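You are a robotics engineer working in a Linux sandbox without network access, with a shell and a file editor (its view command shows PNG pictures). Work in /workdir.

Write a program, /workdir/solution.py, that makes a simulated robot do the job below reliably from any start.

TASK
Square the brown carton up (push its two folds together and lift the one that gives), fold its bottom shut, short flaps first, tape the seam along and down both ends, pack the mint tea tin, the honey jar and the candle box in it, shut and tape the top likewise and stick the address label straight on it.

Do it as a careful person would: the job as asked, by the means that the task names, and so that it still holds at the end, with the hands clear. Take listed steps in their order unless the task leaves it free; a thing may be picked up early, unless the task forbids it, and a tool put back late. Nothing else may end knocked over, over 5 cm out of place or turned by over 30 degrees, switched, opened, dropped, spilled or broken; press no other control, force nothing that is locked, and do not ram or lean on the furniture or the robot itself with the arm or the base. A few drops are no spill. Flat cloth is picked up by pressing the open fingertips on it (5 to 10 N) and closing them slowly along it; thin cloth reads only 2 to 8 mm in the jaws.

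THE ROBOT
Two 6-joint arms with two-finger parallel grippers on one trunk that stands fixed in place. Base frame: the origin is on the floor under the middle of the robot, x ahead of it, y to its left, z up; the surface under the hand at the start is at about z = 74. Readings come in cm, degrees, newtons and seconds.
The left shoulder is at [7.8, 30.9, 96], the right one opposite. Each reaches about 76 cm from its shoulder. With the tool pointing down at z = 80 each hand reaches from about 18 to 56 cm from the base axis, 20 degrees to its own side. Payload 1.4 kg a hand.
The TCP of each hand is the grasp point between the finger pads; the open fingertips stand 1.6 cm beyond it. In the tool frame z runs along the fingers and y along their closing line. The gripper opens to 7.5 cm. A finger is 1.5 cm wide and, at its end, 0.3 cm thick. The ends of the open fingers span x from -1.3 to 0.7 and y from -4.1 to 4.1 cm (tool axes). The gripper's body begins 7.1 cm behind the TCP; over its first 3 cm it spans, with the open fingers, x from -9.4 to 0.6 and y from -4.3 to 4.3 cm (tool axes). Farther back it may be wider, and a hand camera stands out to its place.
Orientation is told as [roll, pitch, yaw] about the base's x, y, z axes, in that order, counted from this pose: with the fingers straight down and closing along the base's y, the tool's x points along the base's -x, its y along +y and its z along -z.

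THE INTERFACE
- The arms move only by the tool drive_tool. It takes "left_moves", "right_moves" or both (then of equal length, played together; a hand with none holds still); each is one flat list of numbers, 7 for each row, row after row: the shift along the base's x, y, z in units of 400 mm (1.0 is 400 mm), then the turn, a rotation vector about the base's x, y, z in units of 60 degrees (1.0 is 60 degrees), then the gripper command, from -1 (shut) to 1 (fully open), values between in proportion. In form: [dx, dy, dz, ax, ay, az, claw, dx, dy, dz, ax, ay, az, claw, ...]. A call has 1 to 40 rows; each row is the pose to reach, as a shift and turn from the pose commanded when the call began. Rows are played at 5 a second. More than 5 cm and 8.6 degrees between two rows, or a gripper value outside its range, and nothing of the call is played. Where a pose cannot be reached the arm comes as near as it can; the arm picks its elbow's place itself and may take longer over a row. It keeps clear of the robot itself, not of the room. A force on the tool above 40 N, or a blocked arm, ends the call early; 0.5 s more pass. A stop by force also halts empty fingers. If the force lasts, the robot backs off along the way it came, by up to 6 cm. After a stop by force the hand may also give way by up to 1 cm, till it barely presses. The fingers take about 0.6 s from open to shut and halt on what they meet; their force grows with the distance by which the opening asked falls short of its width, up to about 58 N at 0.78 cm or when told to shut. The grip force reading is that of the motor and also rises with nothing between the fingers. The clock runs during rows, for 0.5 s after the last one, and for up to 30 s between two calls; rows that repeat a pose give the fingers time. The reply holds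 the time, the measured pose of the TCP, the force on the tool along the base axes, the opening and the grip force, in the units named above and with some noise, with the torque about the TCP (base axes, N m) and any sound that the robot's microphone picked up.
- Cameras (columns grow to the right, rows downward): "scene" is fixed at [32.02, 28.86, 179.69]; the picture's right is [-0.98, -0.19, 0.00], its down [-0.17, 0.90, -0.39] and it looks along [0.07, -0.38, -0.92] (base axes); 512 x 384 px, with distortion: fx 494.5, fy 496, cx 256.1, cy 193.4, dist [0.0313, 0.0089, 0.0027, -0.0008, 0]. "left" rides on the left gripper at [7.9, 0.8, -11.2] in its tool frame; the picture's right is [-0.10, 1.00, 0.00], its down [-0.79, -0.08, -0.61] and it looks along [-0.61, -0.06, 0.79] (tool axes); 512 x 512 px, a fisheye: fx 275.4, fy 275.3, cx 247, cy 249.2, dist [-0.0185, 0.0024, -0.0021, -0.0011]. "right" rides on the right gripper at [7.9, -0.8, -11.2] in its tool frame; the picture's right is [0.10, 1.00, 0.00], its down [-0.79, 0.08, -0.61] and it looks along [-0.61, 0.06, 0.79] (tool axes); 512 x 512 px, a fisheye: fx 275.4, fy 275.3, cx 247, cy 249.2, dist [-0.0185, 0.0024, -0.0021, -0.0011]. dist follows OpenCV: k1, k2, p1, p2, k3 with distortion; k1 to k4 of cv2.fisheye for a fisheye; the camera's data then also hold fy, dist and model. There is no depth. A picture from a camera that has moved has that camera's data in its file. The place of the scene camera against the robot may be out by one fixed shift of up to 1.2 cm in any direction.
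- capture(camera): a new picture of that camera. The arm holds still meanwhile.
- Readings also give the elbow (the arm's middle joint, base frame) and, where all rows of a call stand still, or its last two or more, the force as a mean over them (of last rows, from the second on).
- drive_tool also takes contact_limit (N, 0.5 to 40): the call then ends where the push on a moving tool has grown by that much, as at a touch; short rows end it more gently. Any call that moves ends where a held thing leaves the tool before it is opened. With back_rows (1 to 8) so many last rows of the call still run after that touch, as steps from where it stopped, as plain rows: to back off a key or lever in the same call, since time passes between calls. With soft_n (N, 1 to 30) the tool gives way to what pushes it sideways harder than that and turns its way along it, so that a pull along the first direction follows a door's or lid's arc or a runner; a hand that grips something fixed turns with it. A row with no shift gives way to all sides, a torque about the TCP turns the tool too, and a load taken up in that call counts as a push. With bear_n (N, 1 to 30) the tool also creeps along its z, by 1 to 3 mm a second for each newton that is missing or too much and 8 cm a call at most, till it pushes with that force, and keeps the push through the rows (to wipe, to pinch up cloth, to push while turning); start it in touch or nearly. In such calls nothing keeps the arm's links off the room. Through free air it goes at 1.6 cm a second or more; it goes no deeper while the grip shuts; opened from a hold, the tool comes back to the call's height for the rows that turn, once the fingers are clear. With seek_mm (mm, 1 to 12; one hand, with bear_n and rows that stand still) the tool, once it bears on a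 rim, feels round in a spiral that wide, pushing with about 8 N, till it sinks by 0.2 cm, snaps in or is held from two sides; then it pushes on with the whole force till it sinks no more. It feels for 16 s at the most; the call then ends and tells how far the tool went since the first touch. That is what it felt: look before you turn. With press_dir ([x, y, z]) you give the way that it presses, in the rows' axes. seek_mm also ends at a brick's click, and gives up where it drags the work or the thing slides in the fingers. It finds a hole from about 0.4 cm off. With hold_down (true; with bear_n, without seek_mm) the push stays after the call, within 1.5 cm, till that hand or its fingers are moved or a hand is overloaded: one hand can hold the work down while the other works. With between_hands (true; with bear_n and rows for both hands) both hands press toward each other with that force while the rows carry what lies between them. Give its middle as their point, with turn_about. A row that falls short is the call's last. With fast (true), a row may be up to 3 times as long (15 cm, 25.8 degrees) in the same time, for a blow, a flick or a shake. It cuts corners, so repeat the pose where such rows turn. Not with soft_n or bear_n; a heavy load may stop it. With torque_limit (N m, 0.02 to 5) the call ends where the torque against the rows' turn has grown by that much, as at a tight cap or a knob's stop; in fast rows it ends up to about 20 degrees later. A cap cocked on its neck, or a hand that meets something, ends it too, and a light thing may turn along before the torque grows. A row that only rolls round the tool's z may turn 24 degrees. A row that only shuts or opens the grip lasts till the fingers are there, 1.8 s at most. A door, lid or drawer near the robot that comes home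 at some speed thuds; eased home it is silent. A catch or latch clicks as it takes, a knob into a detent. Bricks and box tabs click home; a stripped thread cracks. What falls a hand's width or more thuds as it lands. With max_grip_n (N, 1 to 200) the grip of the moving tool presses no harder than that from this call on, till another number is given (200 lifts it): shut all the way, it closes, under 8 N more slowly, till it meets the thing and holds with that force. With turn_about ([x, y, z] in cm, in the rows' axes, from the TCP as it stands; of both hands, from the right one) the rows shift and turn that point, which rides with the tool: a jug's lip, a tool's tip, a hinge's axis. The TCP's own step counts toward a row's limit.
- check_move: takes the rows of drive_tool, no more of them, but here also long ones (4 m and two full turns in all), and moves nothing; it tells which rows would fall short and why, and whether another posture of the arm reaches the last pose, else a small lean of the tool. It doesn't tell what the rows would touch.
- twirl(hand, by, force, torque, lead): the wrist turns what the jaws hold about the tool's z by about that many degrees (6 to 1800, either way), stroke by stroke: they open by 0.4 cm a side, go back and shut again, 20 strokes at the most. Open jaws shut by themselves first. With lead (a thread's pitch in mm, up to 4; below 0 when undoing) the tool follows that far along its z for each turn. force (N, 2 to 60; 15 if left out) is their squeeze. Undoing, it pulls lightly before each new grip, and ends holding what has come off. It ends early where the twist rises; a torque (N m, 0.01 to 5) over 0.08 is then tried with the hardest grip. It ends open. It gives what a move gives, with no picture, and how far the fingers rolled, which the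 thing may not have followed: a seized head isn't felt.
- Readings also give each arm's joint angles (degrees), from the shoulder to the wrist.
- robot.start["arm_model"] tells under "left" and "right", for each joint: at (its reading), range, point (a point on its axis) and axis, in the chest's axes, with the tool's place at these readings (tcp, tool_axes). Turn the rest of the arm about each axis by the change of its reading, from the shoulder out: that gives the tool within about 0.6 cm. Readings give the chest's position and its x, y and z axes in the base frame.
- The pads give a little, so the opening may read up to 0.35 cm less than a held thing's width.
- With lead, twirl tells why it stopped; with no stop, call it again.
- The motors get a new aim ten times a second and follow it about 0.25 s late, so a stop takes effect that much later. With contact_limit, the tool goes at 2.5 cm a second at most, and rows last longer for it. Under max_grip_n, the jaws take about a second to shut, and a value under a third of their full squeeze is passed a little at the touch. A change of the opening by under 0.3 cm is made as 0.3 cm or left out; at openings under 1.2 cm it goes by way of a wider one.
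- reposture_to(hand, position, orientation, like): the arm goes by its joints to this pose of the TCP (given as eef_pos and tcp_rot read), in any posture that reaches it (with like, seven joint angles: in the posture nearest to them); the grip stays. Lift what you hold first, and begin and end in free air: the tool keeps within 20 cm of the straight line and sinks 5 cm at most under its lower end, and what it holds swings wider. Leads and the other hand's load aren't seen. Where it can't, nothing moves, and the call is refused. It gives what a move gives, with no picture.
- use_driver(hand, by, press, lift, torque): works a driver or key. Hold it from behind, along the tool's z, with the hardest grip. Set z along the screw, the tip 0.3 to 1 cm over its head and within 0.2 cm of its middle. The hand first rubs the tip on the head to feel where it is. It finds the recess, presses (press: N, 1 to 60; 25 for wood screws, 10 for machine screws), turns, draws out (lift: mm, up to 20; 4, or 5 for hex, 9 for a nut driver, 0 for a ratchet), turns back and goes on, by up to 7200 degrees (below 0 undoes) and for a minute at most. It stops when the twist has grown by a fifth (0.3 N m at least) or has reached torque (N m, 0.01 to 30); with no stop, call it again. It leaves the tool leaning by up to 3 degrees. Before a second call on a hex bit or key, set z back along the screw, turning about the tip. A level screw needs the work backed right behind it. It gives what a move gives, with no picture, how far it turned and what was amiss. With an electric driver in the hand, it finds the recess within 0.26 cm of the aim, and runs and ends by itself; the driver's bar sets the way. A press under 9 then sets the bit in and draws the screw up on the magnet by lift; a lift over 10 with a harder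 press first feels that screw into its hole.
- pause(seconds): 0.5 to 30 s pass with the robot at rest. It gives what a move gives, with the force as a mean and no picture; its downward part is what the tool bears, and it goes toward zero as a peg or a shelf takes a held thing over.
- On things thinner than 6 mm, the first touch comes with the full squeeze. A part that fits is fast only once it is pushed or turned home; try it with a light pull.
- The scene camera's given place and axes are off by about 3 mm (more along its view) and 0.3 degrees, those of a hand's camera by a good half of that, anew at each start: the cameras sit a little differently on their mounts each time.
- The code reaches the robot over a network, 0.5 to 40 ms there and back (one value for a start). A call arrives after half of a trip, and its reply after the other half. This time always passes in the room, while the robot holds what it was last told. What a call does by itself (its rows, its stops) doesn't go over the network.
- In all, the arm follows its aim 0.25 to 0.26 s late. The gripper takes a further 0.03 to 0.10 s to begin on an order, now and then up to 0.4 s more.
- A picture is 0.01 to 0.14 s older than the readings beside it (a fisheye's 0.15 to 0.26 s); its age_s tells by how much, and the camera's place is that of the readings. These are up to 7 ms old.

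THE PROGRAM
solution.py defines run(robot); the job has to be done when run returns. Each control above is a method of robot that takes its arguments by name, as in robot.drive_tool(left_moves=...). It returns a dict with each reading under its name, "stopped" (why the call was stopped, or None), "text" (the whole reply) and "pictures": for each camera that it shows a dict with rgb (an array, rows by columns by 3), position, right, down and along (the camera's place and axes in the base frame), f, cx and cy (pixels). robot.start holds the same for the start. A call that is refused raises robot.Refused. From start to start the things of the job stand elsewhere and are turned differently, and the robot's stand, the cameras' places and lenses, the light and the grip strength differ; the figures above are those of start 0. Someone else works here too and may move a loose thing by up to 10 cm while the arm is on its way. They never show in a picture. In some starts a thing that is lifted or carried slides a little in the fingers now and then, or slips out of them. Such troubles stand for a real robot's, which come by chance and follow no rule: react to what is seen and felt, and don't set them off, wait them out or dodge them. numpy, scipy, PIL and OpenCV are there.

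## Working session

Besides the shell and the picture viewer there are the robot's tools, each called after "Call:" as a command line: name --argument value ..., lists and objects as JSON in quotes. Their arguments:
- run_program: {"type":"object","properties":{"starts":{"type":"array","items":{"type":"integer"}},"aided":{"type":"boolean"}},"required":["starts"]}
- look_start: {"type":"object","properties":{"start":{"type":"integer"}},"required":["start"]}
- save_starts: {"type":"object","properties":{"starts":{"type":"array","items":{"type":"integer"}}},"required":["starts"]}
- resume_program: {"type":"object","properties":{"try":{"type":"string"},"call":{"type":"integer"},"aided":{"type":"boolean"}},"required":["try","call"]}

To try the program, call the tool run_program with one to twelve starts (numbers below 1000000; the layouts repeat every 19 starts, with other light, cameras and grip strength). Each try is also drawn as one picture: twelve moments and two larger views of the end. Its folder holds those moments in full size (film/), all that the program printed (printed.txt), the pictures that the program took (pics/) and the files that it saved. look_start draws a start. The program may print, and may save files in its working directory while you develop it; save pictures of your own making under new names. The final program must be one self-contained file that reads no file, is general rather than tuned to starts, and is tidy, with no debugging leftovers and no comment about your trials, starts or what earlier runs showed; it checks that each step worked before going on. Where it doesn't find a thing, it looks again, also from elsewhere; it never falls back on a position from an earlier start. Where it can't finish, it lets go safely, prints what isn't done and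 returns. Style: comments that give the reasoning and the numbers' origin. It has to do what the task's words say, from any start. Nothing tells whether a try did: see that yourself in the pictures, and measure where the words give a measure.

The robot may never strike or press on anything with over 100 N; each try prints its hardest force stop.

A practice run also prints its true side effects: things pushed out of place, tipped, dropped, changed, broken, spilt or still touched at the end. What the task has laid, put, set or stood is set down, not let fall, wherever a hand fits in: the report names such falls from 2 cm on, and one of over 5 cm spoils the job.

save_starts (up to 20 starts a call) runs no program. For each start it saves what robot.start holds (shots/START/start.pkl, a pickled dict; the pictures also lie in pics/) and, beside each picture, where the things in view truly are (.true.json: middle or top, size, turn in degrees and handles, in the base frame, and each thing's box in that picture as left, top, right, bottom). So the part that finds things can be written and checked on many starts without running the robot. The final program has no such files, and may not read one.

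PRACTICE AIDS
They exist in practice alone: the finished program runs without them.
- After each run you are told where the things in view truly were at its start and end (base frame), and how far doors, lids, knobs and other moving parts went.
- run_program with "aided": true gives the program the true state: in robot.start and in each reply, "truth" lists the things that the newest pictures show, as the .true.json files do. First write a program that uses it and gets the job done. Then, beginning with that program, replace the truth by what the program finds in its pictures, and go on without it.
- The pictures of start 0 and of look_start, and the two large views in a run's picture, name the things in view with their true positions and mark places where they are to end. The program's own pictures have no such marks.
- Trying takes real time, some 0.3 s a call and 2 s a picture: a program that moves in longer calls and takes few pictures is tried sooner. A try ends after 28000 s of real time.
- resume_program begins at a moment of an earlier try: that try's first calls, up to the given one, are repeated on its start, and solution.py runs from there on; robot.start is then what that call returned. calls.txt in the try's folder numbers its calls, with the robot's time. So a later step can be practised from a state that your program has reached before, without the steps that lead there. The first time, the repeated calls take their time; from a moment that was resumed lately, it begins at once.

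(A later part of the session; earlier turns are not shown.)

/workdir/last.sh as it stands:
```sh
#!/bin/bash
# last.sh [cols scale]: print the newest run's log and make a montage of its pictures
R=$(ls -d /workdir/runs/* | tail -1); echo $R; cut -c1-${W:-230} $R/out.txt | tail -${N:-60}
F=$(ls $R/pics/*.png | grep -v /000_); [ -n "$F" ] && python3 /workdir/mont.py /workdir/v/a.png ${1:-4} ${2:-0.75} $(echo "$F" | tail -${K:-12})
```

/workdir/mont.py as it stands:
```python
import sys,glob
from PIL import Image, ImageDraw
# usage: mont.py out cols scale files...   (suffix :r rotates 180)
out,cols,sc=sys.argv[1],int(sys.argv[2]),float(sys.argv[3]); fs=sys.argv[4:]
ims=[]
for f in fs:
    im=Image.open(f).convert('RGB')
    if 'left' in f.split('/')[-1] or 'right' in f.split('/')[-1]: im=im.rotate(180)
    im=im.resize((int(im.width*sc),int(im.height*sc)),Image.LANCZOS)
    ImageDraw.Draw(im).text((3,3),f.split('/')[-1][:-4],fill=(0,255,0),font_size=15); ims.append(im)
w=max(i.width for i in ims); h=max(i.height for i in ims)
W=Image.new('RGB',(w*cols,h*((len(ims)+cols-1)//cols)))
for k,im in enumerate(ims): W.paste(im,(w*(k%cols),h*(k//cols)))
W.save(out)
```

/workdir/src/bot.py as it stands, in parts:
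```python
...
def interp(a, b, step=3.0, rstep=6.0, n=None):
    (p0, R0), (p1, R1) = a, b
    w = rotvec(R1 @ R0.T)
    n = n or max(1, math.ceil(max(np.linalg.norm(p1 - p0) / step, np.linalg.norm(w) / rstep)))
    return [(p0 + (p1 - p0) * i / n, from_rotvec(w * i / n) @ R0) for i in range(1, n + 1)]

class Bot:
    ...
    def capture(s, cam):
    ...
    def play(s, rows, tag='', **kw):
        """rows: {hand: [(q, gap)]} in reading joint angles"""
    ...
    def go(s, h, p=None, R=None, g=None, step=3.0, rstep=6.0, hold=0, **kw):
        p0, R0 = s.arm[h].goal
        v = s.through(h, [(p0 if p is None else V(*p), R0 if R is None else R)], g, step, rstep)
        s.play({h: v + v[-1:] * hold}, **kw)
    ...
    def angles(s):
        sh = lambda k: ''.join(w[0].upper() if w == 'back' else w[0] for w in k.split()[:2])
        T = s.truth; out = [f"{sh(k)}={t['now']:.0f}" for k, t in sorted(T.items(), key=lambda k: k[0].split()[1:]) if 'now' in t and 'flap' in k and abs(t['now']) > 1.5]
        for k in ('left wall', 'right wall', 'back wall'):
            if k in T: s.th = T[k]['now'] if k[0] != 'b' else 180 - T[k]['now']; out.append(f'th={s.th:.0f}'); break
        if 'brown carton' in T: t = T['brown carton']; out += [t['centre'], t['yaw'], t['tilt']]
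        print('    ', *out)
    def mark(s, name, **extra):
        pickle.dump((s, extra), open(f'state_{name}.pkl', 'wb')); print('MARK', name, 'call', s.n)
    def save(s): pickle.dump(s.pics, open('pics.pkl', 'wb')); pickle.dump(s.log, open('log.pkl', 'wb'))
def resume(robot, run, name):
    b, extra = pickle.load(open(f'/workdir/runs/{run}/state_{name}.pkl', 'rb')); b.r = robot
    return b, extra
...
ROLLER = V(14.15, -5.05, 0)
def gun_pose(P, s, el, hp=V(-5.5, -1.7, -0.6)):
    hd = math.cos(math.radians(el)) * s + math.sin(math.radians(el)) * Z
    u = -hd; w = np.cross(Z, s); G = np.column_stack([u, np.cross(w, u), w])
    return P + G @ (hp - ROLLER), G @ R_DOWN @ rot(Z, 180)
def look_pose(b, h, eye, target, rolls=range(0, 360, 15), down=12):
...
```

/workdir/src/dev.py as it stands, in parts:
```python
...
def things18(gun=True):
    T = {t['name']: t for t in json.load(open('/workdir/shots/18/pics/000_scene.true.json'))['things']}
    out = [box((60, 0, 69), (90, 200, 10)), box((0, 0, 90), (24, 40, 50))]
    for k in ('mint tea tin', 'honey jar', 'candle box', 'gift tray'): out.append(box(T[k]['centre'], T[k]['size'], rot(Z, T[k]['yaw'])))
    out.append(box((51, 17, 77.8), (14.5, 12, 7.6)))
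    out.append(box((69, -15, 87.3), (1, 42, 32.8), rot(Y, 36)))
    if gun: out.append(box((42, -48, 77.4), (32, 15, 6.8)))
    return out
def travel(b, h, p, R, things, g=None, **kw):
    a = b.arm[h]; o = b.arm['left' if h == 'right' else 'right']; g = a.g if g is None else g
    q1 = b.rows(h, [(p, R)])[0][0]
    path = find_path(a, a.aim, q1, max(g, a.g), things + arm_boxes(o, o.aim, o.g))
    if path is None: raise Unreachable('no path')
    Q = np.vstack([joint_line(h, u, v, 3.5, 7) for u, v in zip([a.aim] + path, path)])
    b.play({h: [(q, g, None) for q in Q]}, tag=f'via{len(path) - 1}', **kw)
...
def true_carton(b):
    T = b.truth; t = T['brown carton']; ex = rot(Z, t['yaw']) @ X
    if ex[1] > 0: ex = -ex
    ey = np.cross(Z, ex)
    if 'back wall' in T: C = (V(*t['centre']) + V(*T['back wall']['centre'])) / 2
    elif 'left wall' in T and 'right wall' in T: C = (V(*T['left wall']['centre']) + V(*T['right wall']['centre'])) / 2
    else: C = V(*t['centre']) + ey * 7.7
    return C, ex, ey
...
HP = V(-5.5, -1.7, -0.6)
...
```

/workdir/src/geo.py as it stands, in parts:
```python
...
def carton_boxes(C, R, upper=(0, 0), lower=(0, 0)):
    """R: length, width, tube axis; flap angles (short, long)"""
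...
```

View /workdir/v/a.png

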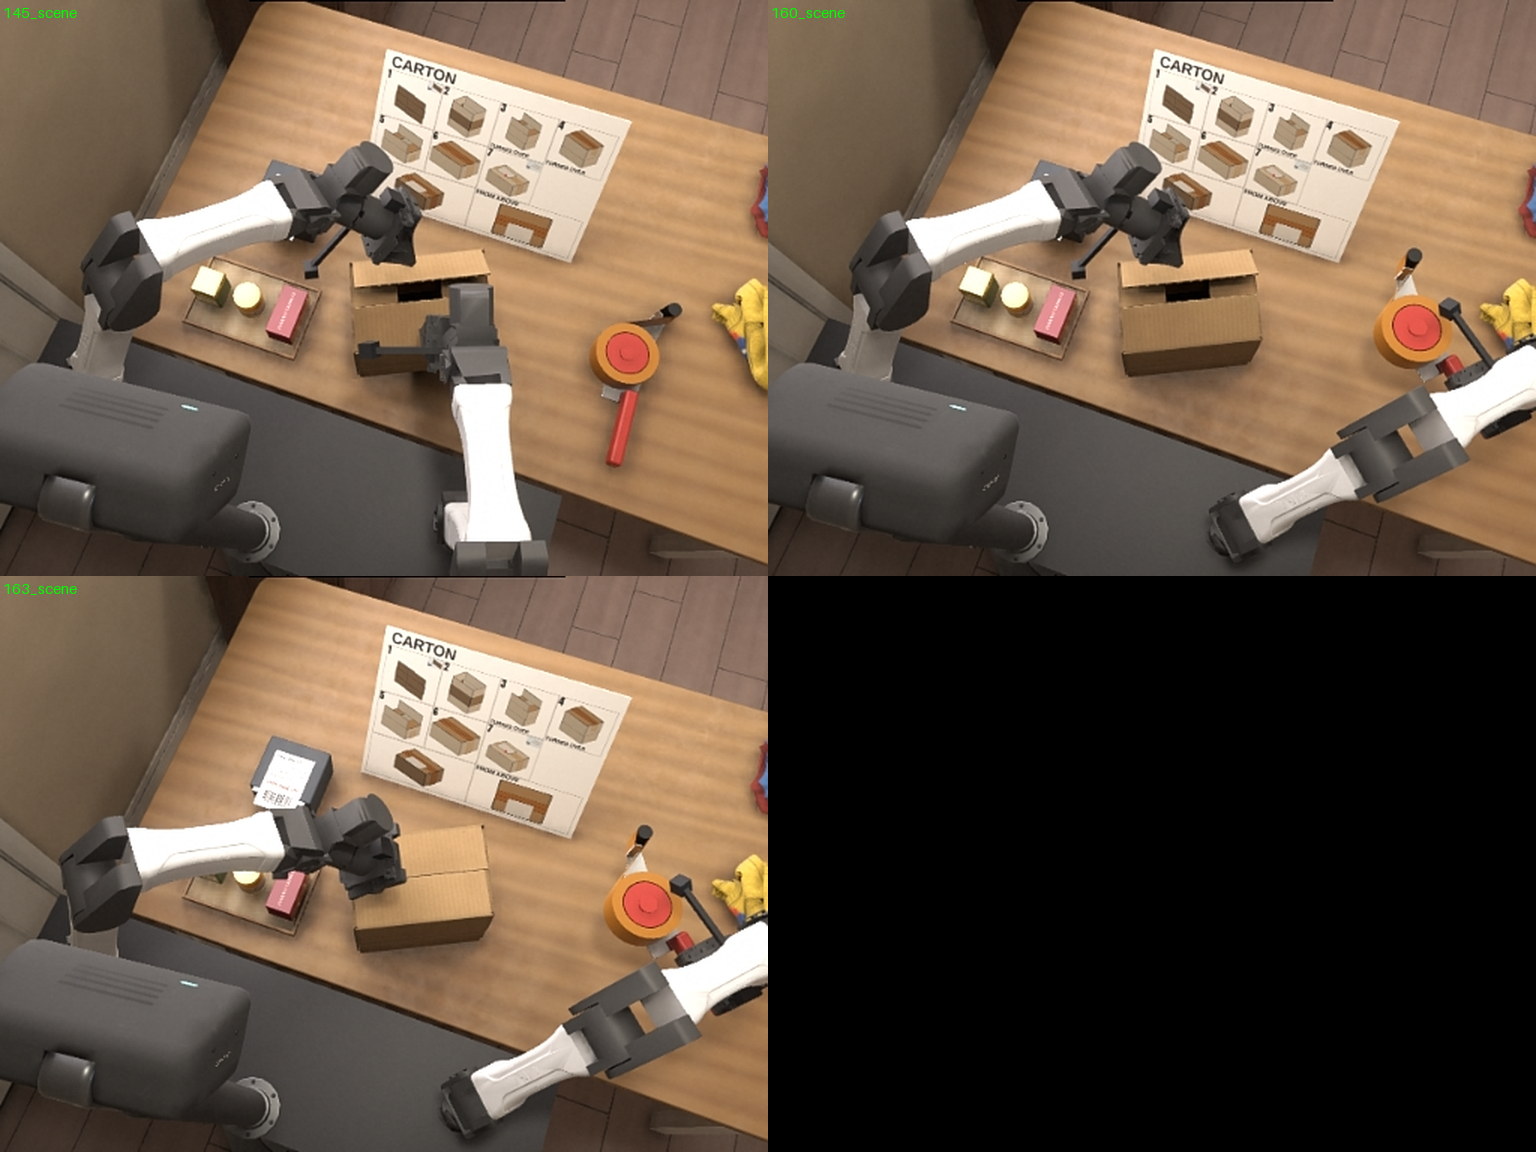

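```bash
cd /workdir && cat >> src/dev.py <<'E'
def roller_of(a, hp=HP): p, R = a.pose; return p + R @ ((ROLLER - hp) * V(1, -1, -1))
def roll(b, C, ex, pts, step=1.0, extra=None, **kw):
    """pts: (u, z, el, Fu, Fz)"""
    rows = []; a = b.arm['right']; prev = a.goal
    for u, z, el, fu, fz in pts:
        pose = gun_pose(C + ex * u + Z * z, -ex, el); F = ex * fu + Z * fz
        arm = pose[1] @ ((ROLLER - HP) * V(1, -1, -1)) / 100
        rows += b.rows('right', interp(prev, pose, step, 3), F=np.r_[F, np.cross(arm, F)]); prev = pose
    b.play({'right': rows, **(extra or {})}, **kw); d = roller_of(a) - C
    print('     roller', V(d @ ex, d @ np.cross(Z, ex), d[2]), 'want', pts[-1][:3]); b.angles()
E
cat > src/exp.py <<'E'
from dev import *
def run(robot):
    b, e = resume(robot, '036_start18', 'hold')
    try:
        T = things18(False); C, ex, ey = true_carton(b); Rc = np.column_stack([ex, ey, Z])
        K = carton_boxes(C, Rc, (90, 90))
        travel(b, 'right', *gun_pose(C + ex * 16 + Z * 0.5, -ex, 115), T + K)
        roll(b, C, ex, [(13.5, 0.5, 115, 0, 0)]); b.capture('scene')
        roll(b, C, ex, [(12.5, 0.5, 115, -4, 0)]); b.capture('scene'); b.mark('wall', C=C, ex=ex)
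        roll(b, C, ex, [(12.5, 4.5, 110, -4, 1)]); b.capture('scene')
        roll(b, C, ex, [(12.3, 5.6, 105, -3, -2), (11.3, 6.2, 100, -2, -4), (8, 6.2, 90, -1, -5)], step=0.6); b.capture('scene')
        roll(b, C, ex, [(5, 6.2, 90, -1, -5)]); b.capture('scene'); b.capture('right'); b.mark('top', C=C, ex=ex)
    finally: b.save()
E
```

```text
(no output)
```

Call:
resume_program --try "036_start18" --call 122 --aided true

```text
start 18: the program ran to its end; ended at 283 s after 12 calls; force stops 0; side effects: parcel back bottom is still touched; parcel front bottom is still touched; parcel gun is still touched; picture: runs/037_start18/film.png
truly, at the start (base frame, cm): brown carton middle [40.7, -8.1, 74.2], turned -85.0 degrees; mint tea tin middle [31.5, 24.4, 78.0], turned -90.0 degrees; brown carton inside top [36.5, -8.5, 81.8], turned -85.0 degrees; honey jar middle [31.5, 17.0, 77.8], turned -90.0 degrees; candle box middle [31.5, 9.6, 77.1], turned 0.0 degrees; address label middle [49.4, 17.0, 81.5], turned -90.0 degrees; brown carton front bottom flap middle [32.1, -8.8, 74.2], turned to 0.0 degrees (shut 90.0, open 0.0); brown carton left bottom flap middle [32.2, -5.3, 74.8], turned to 0.0 degrees (shut 90.0, open 0.0); brown carton left wall middle [40.4, -4.6, 74.8], turned to 2.0 degrees (shut 90.0, open 0.0); brown carton back bottom flap middle [33.3, -23.8, 75.1], turned to 0.0 degrees (shut 90.0, open 0.0); brown carton back wall middle [41.9, -23.1, 75.1], turned to 178.0 degrees (shut 90.0, open 0.0); brown carton left top flap middle [48.7, -4.0, 74.8], turned to 0.0 degrees (shut 90.0, open 0.0); brown carton front top flap middle [49.3, -7.4, 74.2], turned to 0.0 degrees (shut 90.0, open 0.0); brown carton back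 top flap middle [50.5, -22.4, 75.1], turned to 0.0 degrees (shut 90.0, open 0.0); gift tray middle [31.5, 17.0, 74.7], turned -90.0 degrees; leaflet middle [69.0, -15.0, 87.3], turned -90.0 degrees
truly, at the end (base frame, cm): brown carton middle [30.3, -15.9, 86.4], turned -64.0 degrees; mint tea tin middle [31.5, 24.4, 78.0], turned -90.0 degrees; brown carton inside top [37.3, -12.6, 90.6], turned -64.0 degrees; honey jar middle [31.5, 17.0, 77.8], turned -90.0 degrees; candle box middle [31.5, 9.6, 77.1], turned 0.0 degrees; address label middle [49.4, 17.0, 81.5], turned -90.0 degrees; brown carton left bottom flap middle [34.1, -6.3, 90.2], turned to 99.0 degrees (shut 90.0, open 0.0); brown carton left wall middle [32.6, -2.8, 86.4], turned to 87.4 degrees (shut 90.0, open 0.0); red tape gun middle [42.5, -26.8, 105.1], turned -91.0 degrees; brown carton front bottom flap middle [33.8, -14.3, 91.2], turned to 90.5 degrees (shut 90.0, open 0.0); brown carton back bottom flap middle [41.0, -11.5, 91.2], turned to 90.4 degrees (shut 90.0, open 0.0); brown carton back wall middle [44.5, -9.9, 86.4], turned to 92.6 degrees (shut 90.0, open 0.0); brown carton right bottom flap middle [40.7, -19.5, 90.5], turned to 95.1 degrees (shut 90.0, open 0.0); brown carton front top flap middle [30.4, -15.9, 77.8], turned to 1.5 degrees (shut 90.0, open 0.0); brown carton right wall middle [42.3, -23.0, 86.4], turned to 87.4 degrees (shut 90.0, open 0.0); brown carton right top flap middle [42.2, -23.0, 78.2], turned to -0.0 degrees (shut 90.0, open 0.0)
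truly, parts that move: brown carton front bottom flap turns from 90 (shut) to 0 (open) degrees: 0 at the start, 0 to 90.5 on the way, 90.5 at the end; brown carton left bottom flap turns from 90 (shut) to 0 (open) degrees: 0 at the start, 0 to 99 on the way, 99 at the end; brown carton left wall turns from 90 (shut) to 0 (open) degrees: 2 at the start, 2 to 87.4 on the way, 87.4 at the end; brown carton back bottom flap turns from 90 (shut) to 0 (open) degrees: 0 at the start, 0 to 90.4 on the way, 90.4 at the end; brown carton back wall turns from 90 (shut) to 0 (open) degrees: 178 at the start, 92.6 to 178 on the way, 92.6 at the end; brown carton left top flap turns from 90 (shut) to 0 (open) degrees: 0 at the start, 0 to 0 on the way, 0 at the end; brown carton front top flap turns from 90 (shut) to 0 (open) degrees: 0 at the start, 0 to 2.1 on the way, 1.5 at the end; brown carton back top flap turns from 90 (shut) to 0 (open) degrees: 0 at the start, 0 to 2.1 on the way, 2.1 at the end
wall 29
```

```bash
cd /workdir && K=6 N=24 ./last.sh 3 1.0
```

```text
/workdir/runs/037_start18
[123] via0 r 49.9 -37.2 103.3 e 0.1 -0.3 -0.6 r 2 2 -1 F 5 -3 -5 gap 2.17
[124]  r 48.8 -35.0 103.3 e 0.1 -0.1 -0.6 r 0 1 -0 F 5 -3 -5 gap 2.17
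     roller [13.38 -0.27  0.12] want (13.5, 0.5, 115)
     lb=99 fb=90 Bb=90 rb=95 ft=2 th=87 [30.3, -15.9, 86.4] -64.0 90
[126]  r 48.4 -34.1 103.3 e -0.1 -0.3 -0.5 r 1 1 -0 F 6 -7 -5 gap 2.17
     roller [12.42 -0.42  0.27] want (12.5, 0.5, 115)
     lb=99 fb=90 Bb=90 rb=95 ft=2 th=87 [30.3, -15.9, 86.4] -64.0 90
MARK wall call 127
[128]  r 47.7 -32.7 108.2 e 0.0 -0.1 0.1 r 1 -0 0 F 3 -6 -8 gap 2.17
     roller [12.37  0.07  4.74] want (12.5, 4.5, 110)
     lb=99 fb=90 Bb=90 rb=95 ft=2 th=87 [30.3, -15.9, 86.4] -64.0 90
[130]  r 42.9 -22.8 112.2 e 1.0 -2.1 -1.8 r -6 1 -4 F 8 -7 -2 gap 2.17
     roller [12.17 -0.97  4.2 ] want (8, 6.2, 90)
     lb=99 fb=90 Bb=90 rb=95 th=87 [30.3, -15.9, 86.4] -64.0 90
[132]  r 41.6 -20.1 112.2 e 1.3 -3.0 -1.7 r -10 -1 -6 F 9 -9 -0 gap 2.2
     roller [11.5  -1.22  4.27] want (5, 6.2, 90)
     lb=99 fb=90 Bb=90 rb=95 th=87 [30.3, -15.9, 86.4] -64.0 90
MARK top call 134
```

View /workdir/v/a.png

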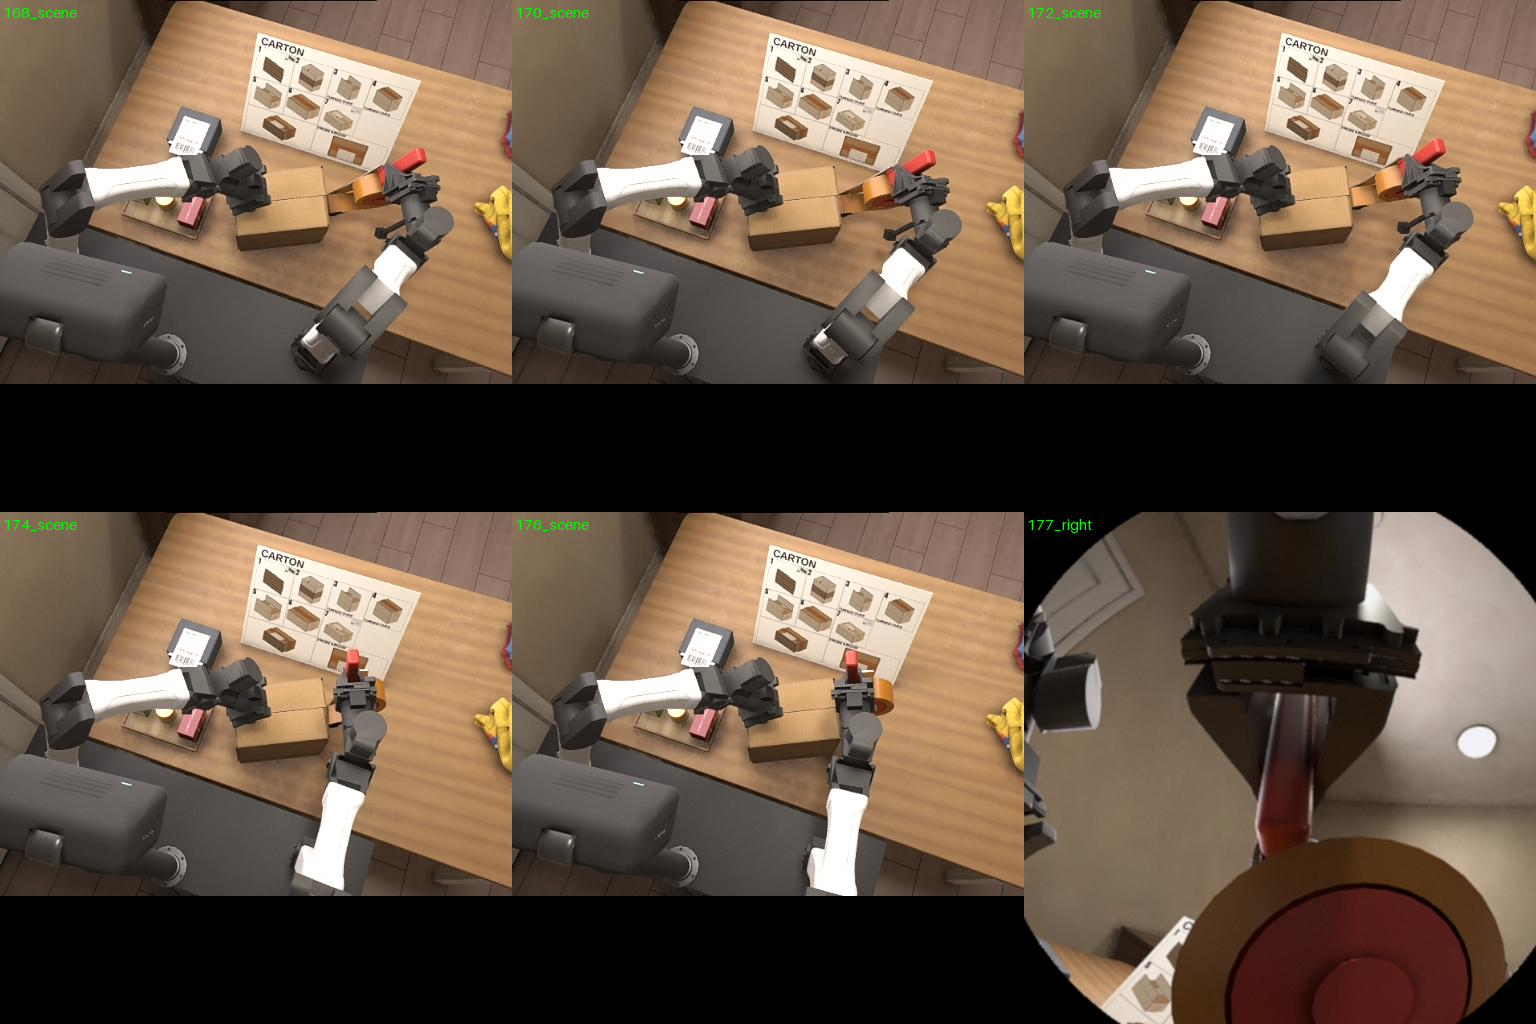

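```bash
cd /workdir && cat > src/exp.py <<'E'
from dev import *
def run(robot):
    b, e = resume(robot, '037_start18', 'wall')
    try:
        T = things18(False); C, ex = e['C'], e['ex']; ey = np.cross(Z, ex)
        roll(b, C, ex, [(12.5, 5.0, 115, -4, 1)])
        roll(b, C, ex, [(12.3, 6.3, 115, -2, 1), (11.3, 6.8, 110, -1, 0), (10, 6.6, 105, -1, -1)], step=0.6); b.capture('scene')
        roll(b, C, ex, [(9, 6.2, 100, -1, -5)]); b.capture('scene')
        roll(b, C, ex, [(4, 6.2, 95, -1, -5)]); b.capture('scene'); b.mark('top', C=C, ex=ex)
    finally: b.save()
E
cat > zoom.py <<'E'
import sys,glob,cv2,numpy as np
R=sorted(glob.glob('/workdir/runs/*'))[-1]
x0,x1,y0,y1,k=map(int,sys.argv[1:6]); cols=int(sys.argv[6]) if len(sys.argv)>6 else 3
fs=sorted(f for f in glob.glob(R+'/pics/*_scene.png') if '/000_' not in f)[-int(sys.argv[7]) if len(sys.argv)>7 else 0:]
ims=[cv2.putText(cv2.resize(cv2.imread(f)[y0:y1,x0:x1],None,fx=k,fy=k,interpolation=cv2.INTER_CUBIC),f[-13:-10],(5,15),0,0.5,(0,255,0)) for f in fs]
while len(ims)%cols: ims.append(ims[0]*0)
cv2.imwrite('/workdir/v/a.png',np.vstack([np.hstack(ims[i:i+cols]) for i in range(0,len(ims),cols)]))
E
```

```text
(no output)
```

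Call:
resume_program --try "037_start18" --call 127 --aided true

```text
start 18: the program ran to its end; ended at 282 s after 7 calls; force stops 0; side effects: parcel back bottom is still touched; parcel front bottom is still touched; parcel gun is still touched; picture: runs/038_start18/film.png
truly, at the start (base frame, cm): brown carton middle [40.7, -8.1, 74.2], turned -85.0 degrees; mint tea tin middle [31.5, 24.4, 78.0], turned -90.0 degrees; brown carton inside top [36.5, -8.5, 81.8], turned -85.0 degrees; honey jar middle [31.5, 17.0, 77.8], turned -90.0 degrees; candle box middle [31.5, 9.6, 77.1], turned 0.0 degrees; address label middle [49.4, 17.0, 81.5], turned -90.0 degrees; brown carton front bottom flap middle [32.1, -8.8, 74.2], turned to 0.0 degrees (shut 90.0, open 0.0); brown carton left bottom flap middle [32.2, -5.3, 74.8], turned to 0.0 degrees (shut 90.0, open 0.0); brown carton left wall middle [40.4, -4.6, 74.8], turned to 2.0 degrees (shut 90.0, open 0.0); brown carton back bottom flap middle [33.3, -23.8, 75.1], turned to 0.0 degrees (shut 90.0, open 0.0); brown carton back wall middle [41.9, -23.1, 75.1], turned to 178.0 degrees (shut 90.0, open 0.0); brown carton left top flap middle [48.7, -4.0, 74.8], turned to 0.0 degrees (shut 90.0, open 0.0); brown carton front top flap middle [49.3, -7.4, 74.2], turned to 0.0 degrees (shut 90.0, open 0.0); brown carton back top flap middle [50.5, -22.4, 75.1], turned to 0.0 degrees (shut 90.0, open 0.0); gift tray middle [31.5, 17.0, 74.7], turned -90.0 degrees; leaflet middle [69.0, -15.0, 87.3], turned -90.0 degrees
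truly, at the end (base frame, cm): brown carton middle [30.4, -15.9, 86.4], turned -64.0 degrees; mint tea tin middle [31.5, 24.4, 78.0], turned -90.0 degrees; brown carton inside top [37.3, -12.6, 90.6], turned -64.0 degrees; honey jar middle [31.5, 17.0, 77.8], turned -90.0 degrees; candle box middle [31.5, 9.6, 77.1], turned 0.0 degrees; address label middle [49.4, 17.0, 81.5], turned -90.0 degrees; brown carton left bottom flap middle [34.1, -6.3, 90.2], turned to 99.0 degrees (shut 90.0, open 0.0); brown carton left wall middle [32.6, -2.8, 86.4], turned to 87.4 degrees (shut 90.0, open 0.0); red tape gun middle [41.3, -21.7, 106.1], turned 126.0 degrees; brown carton front bottom flap middle [33.8, -14.3, 91.2], turned to 90.5 degrees (shut 90.0, open 0.0); brown carton back bottom flap middle [41.0, -11.5, 91.2], turned to 90.4 degrees (shut 90.0, open 0.0); brown carton back wall middle [44.5, -9.9, 86.4], turned to 92.6 degrees (shut 90.0, open 0.0); brown carton left top flap middle [32.6, -2.9, 78.2], turned to 1.3 degrees (shut 90.0, open 0.0); brown carton front top flap middle [30.4, -15.9, 77.8], turned to 1.5 degrees (shut 90.0, open 0.0); brown carton back top flap middle [44.3, -9.9, 77.8], turned to 2.3 degrees (shut 90.0, open 0.0); brown carton right wall middle [42.3, -23.0, 86.4], turned to 87.4 degrees (shut 90.0, open 0.0)
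truly, parts that move: brown carton front bottom flap turns from 90 (shut) to 0 (open) degrees: 0 at the start, 0 to 90.5 on the way, 90.5 at the end; brown carton left bottom flap turns from 90 (shut) to 0 (open) degrees: 0 at the start, 0 to 99 on the way, 99 at the end; brown carton left wall turns from 90 (shut) to 0 (open) degrees: 2 at the start, 2 to 87.4 on the way, 87.4 at the end; brown carton back bottom flap turns from 90 (shut) to 0 (open) degrees: 0 at the start, 0 to 90.4 on the way, 90.4 at the end; brown carton back wall turns from 90 (shut) to 0 (open) degrees: 178 at the start, 92.6 to 178 on the way, 92.6 at the end; brown carton left top flap turns from 90 (shut) to 0 (open) degrees: 0 at the start, 0 to 1.3 on the way, 1.3 at the end; brown carton front top flap turns from 90 (shut) to 0 (open) degrees: 0 at the start, 0 to 1.7 on the way, 1.5 at the end; brown carton back top flap turns from 90 (shut) to 0 (open) degrees: 0 at the start, 0 to 2.3 on the way, 2.3 at the end
wall 16
```

```bash
cd /workdir && K=6 N=24 ./last.sh 3 1.0; python3 zoom.py 230 400 130 260 3 3 3
```

```text
/workdir/runs/038_start18
[128]  r 48.4 -34.1 107.8 e 0.0 -0.1 -0.2 r 1 0 -0 F 1 -5 -8 gap 2.17
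     roller [12.36 -0.04  5.04] want (12.5, 5.0, 115)
     lb=99 fb=90 Bb=90 rb=95 ft=2 Bt=2 th=87 [30.3, -15.9, 86.4] -64.0 90
[129]  r 46.0 -29.1 111.1 e -0.0 0.3 -0.0 r 1 1 1 F 4 -3 -1 gap 2.17
     roller [ 9.23 -0.2   6.84] want (10, 6.6, 105)
     lb=99 fb=90 Bb=90 rb=95 Bt=2 th=87 [30.4, -15.9, 86.4] -64.0 90
[131]  r 44.8 -26.8 111.4 e -0.2 0.3 0.2 r 1 0 1 F 3 -2 2 gap 2.17
   !! None ['heard: rip']
     roller [ 8.25 -0.02  6.52] want (9, 6.2, 100)
     lb=99 fb=90 Bb=90 rb=95 Bt=2 th=87 [30.4, -15.9, 86.4] -64.0 90
[133]  r 41.9 -20.8 111.9 e -0.1 0.5 0.2 r 1 0 1 F 4 -2 2 gap 2.17
   !! None ['heard: rip, rip']
     roller [3.29 0.14 6.45] want (4, 6.2, 95)
     lb=99 fb=90 Bb=90 rb=95 Bt=2 th=87 [30.4, -15.9, 86.4] -64.0 90
MARK top call 134
```

View /workdir/v/a.png

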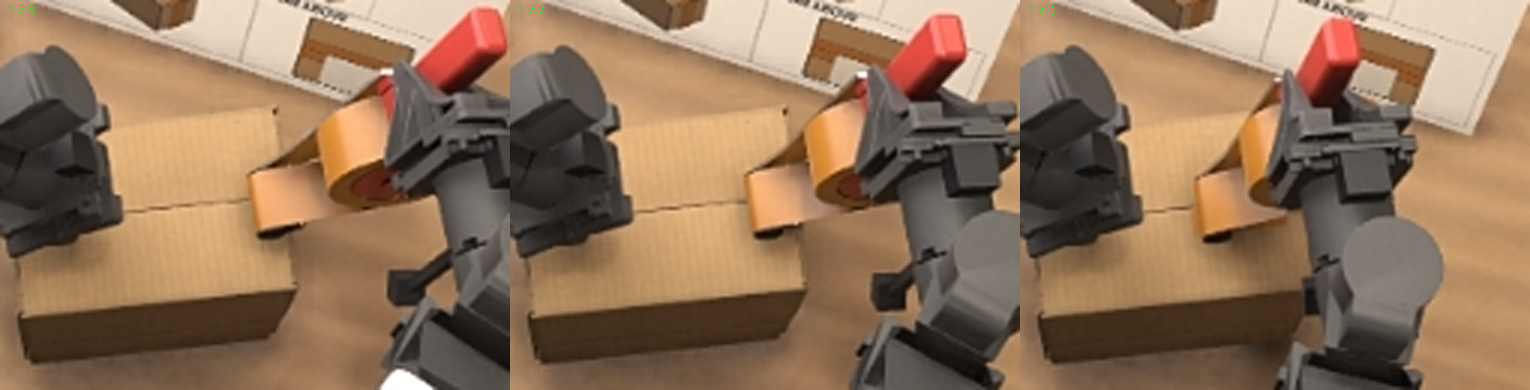

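```bash
cd /workdir && cat > src/exp.py <<'E'
from dev import *
def run(robot):
    b, e = resume(robot, '038_start18', 'top')
    try:
        T = things18(False); C, ex = e['C'], e['ex']; ey = np.cross(Z, ex); Rc = np.column_stack([ex, ey, Z]); K = carton_boxes(C, Rc, (90, 90))
        p, R = b.arm['left'].goal
        b.go('left', p + Z * 4 - ex * 1, step=1); b.angles()
        travel(b, 'left', *look_pose(b, 'left', (52, 16, 100), C + Z * 4), T + K); b.capture('left'); b.capture('scene')
        for u, el in ((0, 85), (-4, 75), (-8, 65), (-10.5, 55)):
            roll(b, C, ex, [(u, 6.2, el, -1, -5)])
        b.capture('scene'); b.capture('left'); b.mark('end', C=C, ex=ex)
        roll(b, C, ex, [(-12, 5.9, 50, 0, -3), (-12.6, 4.9, 45, 1, -1)], step=0.5); b.capture('left')
        roll(b, C, ex, [(-12.5, 2.5, 40, 2, 0)], step=0.6)
        roll(b, C, ex, [(-12.5, 0.5, 40, 2, 0)], step=0.6); b.capture('left'); b.capture('scene'); b.mark('down', C=C, ex=ex)
    finally: b.save()
E
```

```text
(no output)
```

Call:
resume_program --try "038_start18" --call 134 --aided true

```text
start 18: the program ran to its end; ended at 302 s after 16 calls; force stops 0; side effects: parcel gun is still touched; picture: runs/039_start18/film.png
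truly, at the start (base frame, cm): brown carton middle [40.7, -8.1, 74.2], turned -85.0 degrees; mint tea tin middle [31.5, 24.4, 78.0], turned -90.0 degrees; brown carton inside top [36.5, -8.5, 81.8], turned -85.0 degrees; honey jar middle [31.5, 17.0, 77.8], turned -90.0 degrees; candle box middle [31.5, 9.6, 77.1], turned 0.0 degrees; address label middle [49.4, 17.0, 81.5], turned -90.0 degrees; brown carton front bottom flap middle [32.1, -8.8, 74.2], turned to 0.0 degrees (shut 90.0, open 0.0); brown carton left bottom flap middle [32.2, -5.3, 74.8], turned to 0.0 degrees (shut 90.0, open 0.0); brown carton left wall middle [40.4, -4.6, 74.8], turned to 2.0 degrees (shut 90.0, open 0.0); brown carton back bottom flap middle [33.3, -23.8, 75.1], turned to 0.0 degrees (shut 90.0, open 0.0); brown carton back wall middle [41.9, -23.1, 75.1], turned to 178.0 degrees (shut 90.0, open 0.0); brown carton left top flap middle [48.7, -4.0, 74.8], turned to 0.0 degrees (shut 90.0, open 0.0); brown carton front top flap middle [49.3, -7.4, 74.2], turned to 0.0 degrees (shut 90.0, open 0.0); brown carton back top flap middle [50.5, -22.4, 75.1], turned to 0.0 degrees (shut 90.0, open 0.0); gift tray middle [31.5, 17.0, 74.7], turned -90.0 degrees; leaflet middle [69.0, -15.0, 87.3], turned -90.0 degrees
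truly, at the end (base frame, cm): brown carton middle [30.4, -15.9, 86.4], turned -64.0 degrees; mint tea tin middle [31.5, 24.4, 78.0], turned -90.0 degrees; brown carton inside top [37.3, -12.6, 90.6], turned -64.0 degrees; honey jar middle [31.5, 17.0, 77.8], turned -90.0 degrees; candle box middle [31.5, 9.6, 77.1], turned 0.0 degrees; address label middle [49.4, 17.0, 81.5], turned -90.0 degrees; red tape gun middle [29.2, 3.4, 102.8], turned -68.0 degrees; brown carton left bottom flap middle [34.1, -6.3, 90.2], turned to 99.0 degrees (shut 90.0, open 0.0); brown carton back bottom flap middle [41.0, -11.5, 91.2], turned to 90.4 degrees (shut 90.0, open 0.0); brown carton left wall middle [32.6, -2.8, 86.4], turned to 87.4 degrees (shut 90.0, open 0.0); brown carton back wall middle [44.5, -9.9, 86.4], turned to 92.6 degrees (shut 90.0, open 0.0); brown carton front bottom flap middle [33.8, -14.3, 91.2], turned to 90.5 degrees (shut 90.0, open 0.0); label feeder middle [52.0, 17.0, 77.7], turned -90.0 degrees; brown carton left top flap middle [32.6, -2.9, 78.2], turned to 1.3 degrees (shut 90.0, open 0.0); brown carton back top flap middle [44.3, -9.9, 77.8], turned to 2.3 degrees (shut 90.0, open 0.0); brown carton right bottom flap middle [40.8, -19.5, 90.5], turned to 95.0 degrees (shut 90.0, open 0.0)
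truly, parts that move: brown carton front bottom flap turns from 90 (shut) to 0 (open) degrees: 0 at the start, 0 to 90.5 on the way, 90.5 at the end; brown carton left bottom flap turns from 90 (shut) to 0 (open) degrees: 0 at the start, 0 to 99 on the way, 99 at the end; brown carton left wall turns from 90 (shut) to 0 (open) degrees: 2 at the start, 2 to 87.4 on the way, 87.4 at the end; brown carton back bottom flap turns from 90 (shut) to 0 (open) degrees: 0 at the start, 0 to 90.4 on the way, 90.4 at the end; brown carton back wall turns from 90 (shut) to 0 (open) degrees: 178 at the start, 92.6 to 178 on the way, 92.6 at the end; brown carton left top flap turns from 90 (shut) to 0 (open) degrees: 0 at the start, 0 to 1.3 on the way, 1.3 at the end; brown carton front top flap turns from 90 (shut) to 0 (open) degrees: 0 at the start, 0 to 1.6 on the way, 1.5 at the end; brown carton back top flap turns from 90 (shut) to 0 (open) degrees: 0 at the start, 0 to 2.3 on the way, 2.3 at the end
wall 34
```

```bash
cd /workdir && K=7 N=44 ./last.sh 4 0.75
```

```text
/workdir/runs/039_start18
[135]  l 33.8 -5.6 96.8 e 0.2 -0.1 -0.1 r -0 -0 0 F -0 -1 -3
     lb=99 fb=90 Bb=90 rb=95 th=87 [30.4, -15.9, 86.4] -64.0 90
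[136] via0 l 44.9 4.4 98.1 e 0.3 0.5 -0.3 r 1 1 2 F -7 1 -2
[139]  r 38.7 -14.1 112.5 e -0.1 0.5 0.4 r 2 -0 1 F 0 -2 -2 gap 2.17
   !! None ['heard: rip']
     roller [-1.04  0.42  6.63] want (0, 6.2, 85)
     lb=99 Bb=90 fb=90 rb=95 Bt=2 th=87 [30.4, -15.9, 86.4] -64.0 90
[140]  r 35.4 -7.4 112.4 e -0.2 0.4 0.6 r 3 -0 1 F 0 -3 -2 gap 2.17
   !! None ['heard: rip']
     roller [-5.2   0.45  6.7 ] want (-4, 6.2, 75)
     lb=99 Bb=90 fb=90 rb=95 Bt=2 th=87 [30.4, -15.9, 86.4] -64.0 90
[141]  r 32.1 -0.7 111.8 e -0.2 0.3 0.9 r 3 -0 1 F 1 -4 -0 gap 2.17
   !! None ['heard: rip']
     roller [-9.08  0.49  6.89] want (-8, 6.2, 65)
     lb=99 Bb=90 fb=90 rb=95 Bt=2 th=87 [30.4, -15.9, 86.4] -64.0 90
[142]  r 29.6 4.5 110.6 e -0.1 0.3 0.9 r 2 -0 1 F 1 -4 2 gap 2.17
   !! None ['heard: rip']
     roller [-11.33   0.58   6.86] want (-10.5, 6.2, 55)
     lb=99 Bb=90 fb=90 rb=95 Bt=2 th=87 [30.4, -15.9, 86.4] -64.0 90
MARK end call 144
[145]  r 27.4 9.0 107.6 e 0.2 -0.4 1.2 r -3 -2 -0 F 1 -4 1 gap 2.17
     roller [-11.23   0.17   6.83] want (-12.6, 4.9, 45)
     lb=99 Bb=90 fb=90 rb=95 Bt=2 th=87 [30.4, -15.9, 86.4] -64.0 90
[147]  r 26.8 10.2 104.1 e 0.5 -1.0 1.6 r -9 -4 -2 F 0 1 5 gap 2.17
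   !! None ['heard: rip']
     roller [-9.04 -0.49  6.53] want (-12.5, 2.5, 40)
     lb=99 Bb=90 fb=90 rb=95 Bt=2 th=87 [30.4, -15.9, 86.4] -64.0 90
[148]  r 26.8 10.2 102.1 e 0.5 -1.2 2.2 r -12 -6 -2 F -0 1 10 gap 2.2
   !! None ['heard: rip']
     roller [-8.02 -0.62  6.14] want (-12.5, 0.5, 40)
     lb=99 Bb=90 fb=90 rb=95 Bt=2 th=87 [30.4, -15.9, 86.4] -64.0 90
MARK down call 150
```

View /workdir/v/a.png

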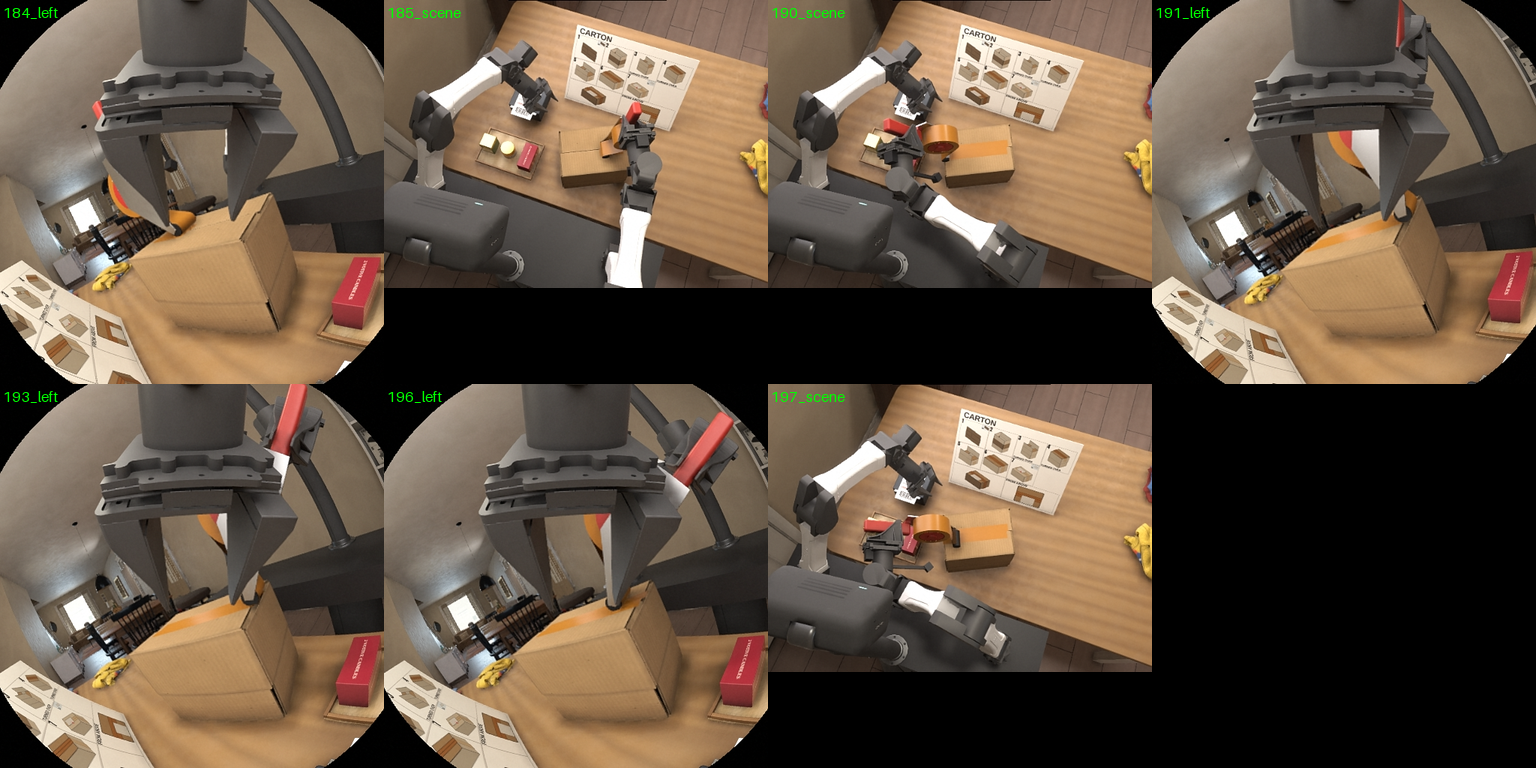

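```bash
cd /workdir && python3 zoom.py 210 350 140 260 5 2 2
```

```text
(no output)
```

View /workdir/v/a.png

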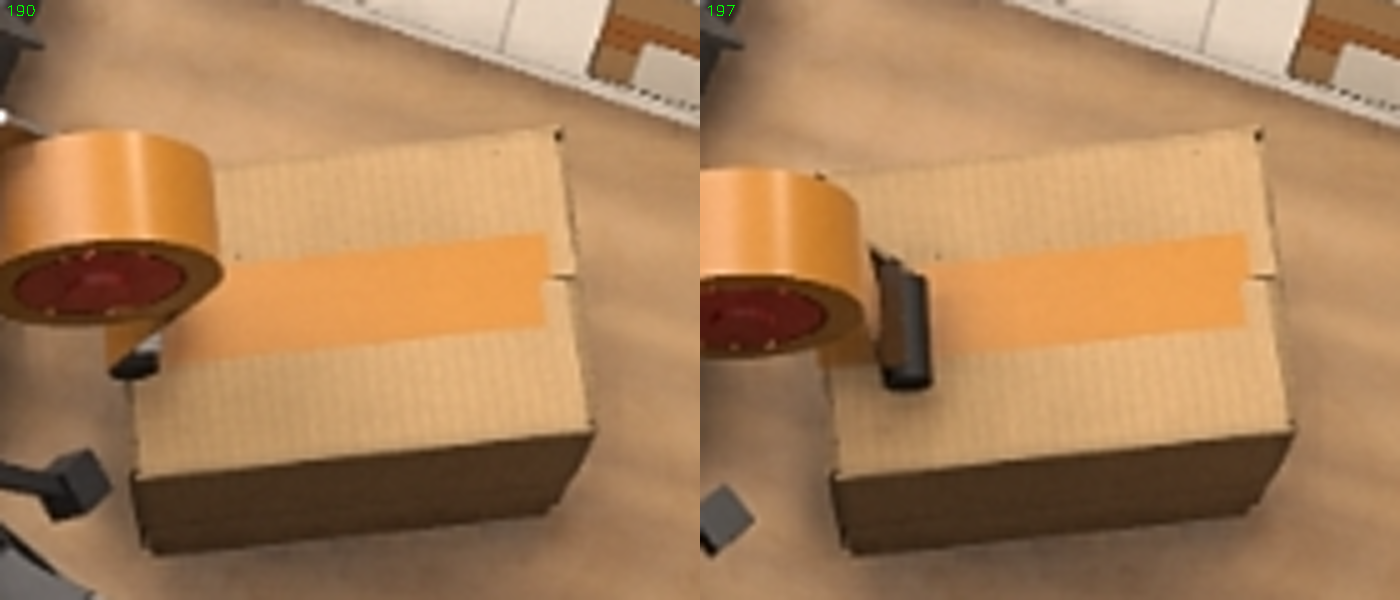

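```bash
cd /workdir && cat > src/exp.py <<'E'
from dev import *
def run(robot):
    b, e = resume(robot, '037_start18', 'wall')
    b.angles = lambda: None
    try:
        T = things18(False); C, ex = e['C'], e['ex']; ey = np.cross(Z, ex)
        for el, F in ((115, 7), (135, 4), (150, 4), (150, 7)):
            print('---', el, F)
            roll(b, C, ex, [(14.5, 1.0, el, 0, 0)])
            roll(b, C, ex, [(13.2, 1.0, el, 0, 0), (12.5, 1.0, el, -F, 0)], step=0.4)
            roll(b, C, ex, [(12.5, 4.5, el, -F, 0.5)], step=0.6)
            b.capture('scene')
            roll(b, C, ex, [(14.5, 4.5, el, 0, 0)])
        Bot.angles(b)
    finally: b.save()
E
```

```text
(no output)
```

Call:
resume_program --try "037_start18" --call 127 --aided true

```text
start 18: the program ran to its end; ended at 301 s after 20 calls; force stops 0; side effects: parcel back bottom is still touched; parcel front bottom is still touched; parcel gun is still touched; picture: runs/040_start18/film.png
truly, at the start (base frame, cm): brown carton middle [40.7, -8.1, 74.2], turned -85.0 degrees; mint tea tin middle [31.5, 24.4, 78.0], turned -90.0 degrees; brown carton inside top [36.5, -8.5, 81.8], turned -85.0 degrees; honey jar middle [31.5, 17.0, 77.8], turned -90.0 degrees; candle box middle [31.5, 9.6, 77.1], turned 0.0 degrees; address label middle [49.4, 17.0, 81.5], turned -90.0 degrees; brown carton front bottom flap middle [32.1, -8.8, 74.2], turned to 0.0 degrees (shut 90.0, open 0.0); brown carton left bottom flap middle [32.2, -5.3, 74.8], turned to 0.0 degrees (shut 90.0, open 0.0); brown carton left wall middle [40.4, -4.6, 74.8], turned to 2.0 degrees (shut 90.0, open 0.0); brown carton back bottom flap middle [33.3, -23.8, 75.1], turned to 0.0 degrees (shut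 90.0, open 0.0); brown carton back wall middle [41.9, -23.1, 75.1], turned to 178.0 degrees (shut 90.0, open 0.0); brown carton left top flap middle [48.7, -4.0, 74.8], turned to 0.0 degrees (shut 90.0, open 0.0); brown carton front top flap middle [49.3, -7.4, 74.2], turned to 0.0 degrees (shut 90.0, open 0.0); brown carton back top flap middle [50.5, -22.4, 75.1], turned to 0.0 degrees (shut 90.0, open 0.0); gift tray middle [31.5, 17.0, 74.7], turned -90.0 degrees; leaflet middle [69.0, -15.0, 87.3], turned -90.0 degrees
truly, at the end (base frame, cm): brown carton middle [30.4, -15.9, 86.4], turned -64.0 degrees; mint tea tin middle [31.5, 24.4, 78.0], turned -90.0 degrees; brown carton inside top [37.3, -12.6, 90.6], turned -64.0 degrees; honey jar middle [31.5, 17.0, 77.8], turned -90.0 degrees; candle box middle [31.5, 9.6, 77.1], turned 0.0 degrees; address label middle [49.4, 17.0, 81.5], turned -90.0 degrees; brown carton left bottom flap middle [34.1, -6.2, 90.2], turned to 99.0 degrees (shut 90.0, open 0.0); brown carton left wall middle [32.6, -2.8, 86.4], turned to 87.5 degrees (shut 90.0, open 0.0); red tape gun middle [49.9, -38.7, 93.1], turned 117.0 degrees; brown carton front bottom flap middle [33.8, -14.2, 91.2], turned to 90.5 degrees (shut 90.0, open 0.0); brown carton back bottom flap middle [41.1, -11.5, 91.2], turned to 90.4 degrees (shut 90.0, open 0.0); brown carton back wall middle [44.5, -9.8, 86.4], turned to 92.5 degrees (shut 90.0, open 0.0); brown carton left top flap middle [32.7, -2.9, 78.2], turned to 1.3 degrees (shut 90.0, open 0.0); brown carton right bottom flap middle [40.8, -19.5, 90.5], turned to 95.1 degrees (shut 90.0, open 0.0); brown carton front top flap middle [30.5, -15.9, 77.8], turned to 1.2 degrees (shut 90.0, open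 0.0); brown carton back top flap middle [44.4, -9.9, 77.8], turned to 2.5 degrees (shut 90.0, open 0.0)
truly, parts that move: brown carton front bottom flap turns from 90 (shut) to 0 (open) degrees: 0 at the start, 0 to 90.5 on the way, 90.5 at the end; brown carton left bottom flap turns from 90 (shut) to 0 (open) degrees: 0 at the start, 0 to 99 on the way, 99 at the end; brown carton left wall turns from 90 (shut) to 0 (open) degrees: 2 at the start, 2 to 87.5 on the way, 87.5 at the end; brown carton back bottom flap turns from 90 (shut) to 0 (open) degrees: 0 at the start, 0 to 90.4 on the way, 90.4 at the end; brown carton back wall turns from 90 (shut) to 0 (open) degrees: 178 at the start, 92.5 to 178 on the way, 92.5 at the end; brown carton left top flap turns from 90 (shut) to 0 (open) degrees: 0 at the start, 0 to 1.3 on the way, 1.3 at the end; brown carton front top flap turns from 90 (shut) to 0 (open) degrees: 0 at the start, 0 to 1.6 on the way, 1.2 at the end; brown carton back top flap turns from 90 (shut) to 0 (open) degrees: 0 at the start, 0 to 2.5 on the way, 2.5 at the end
wall 52
```

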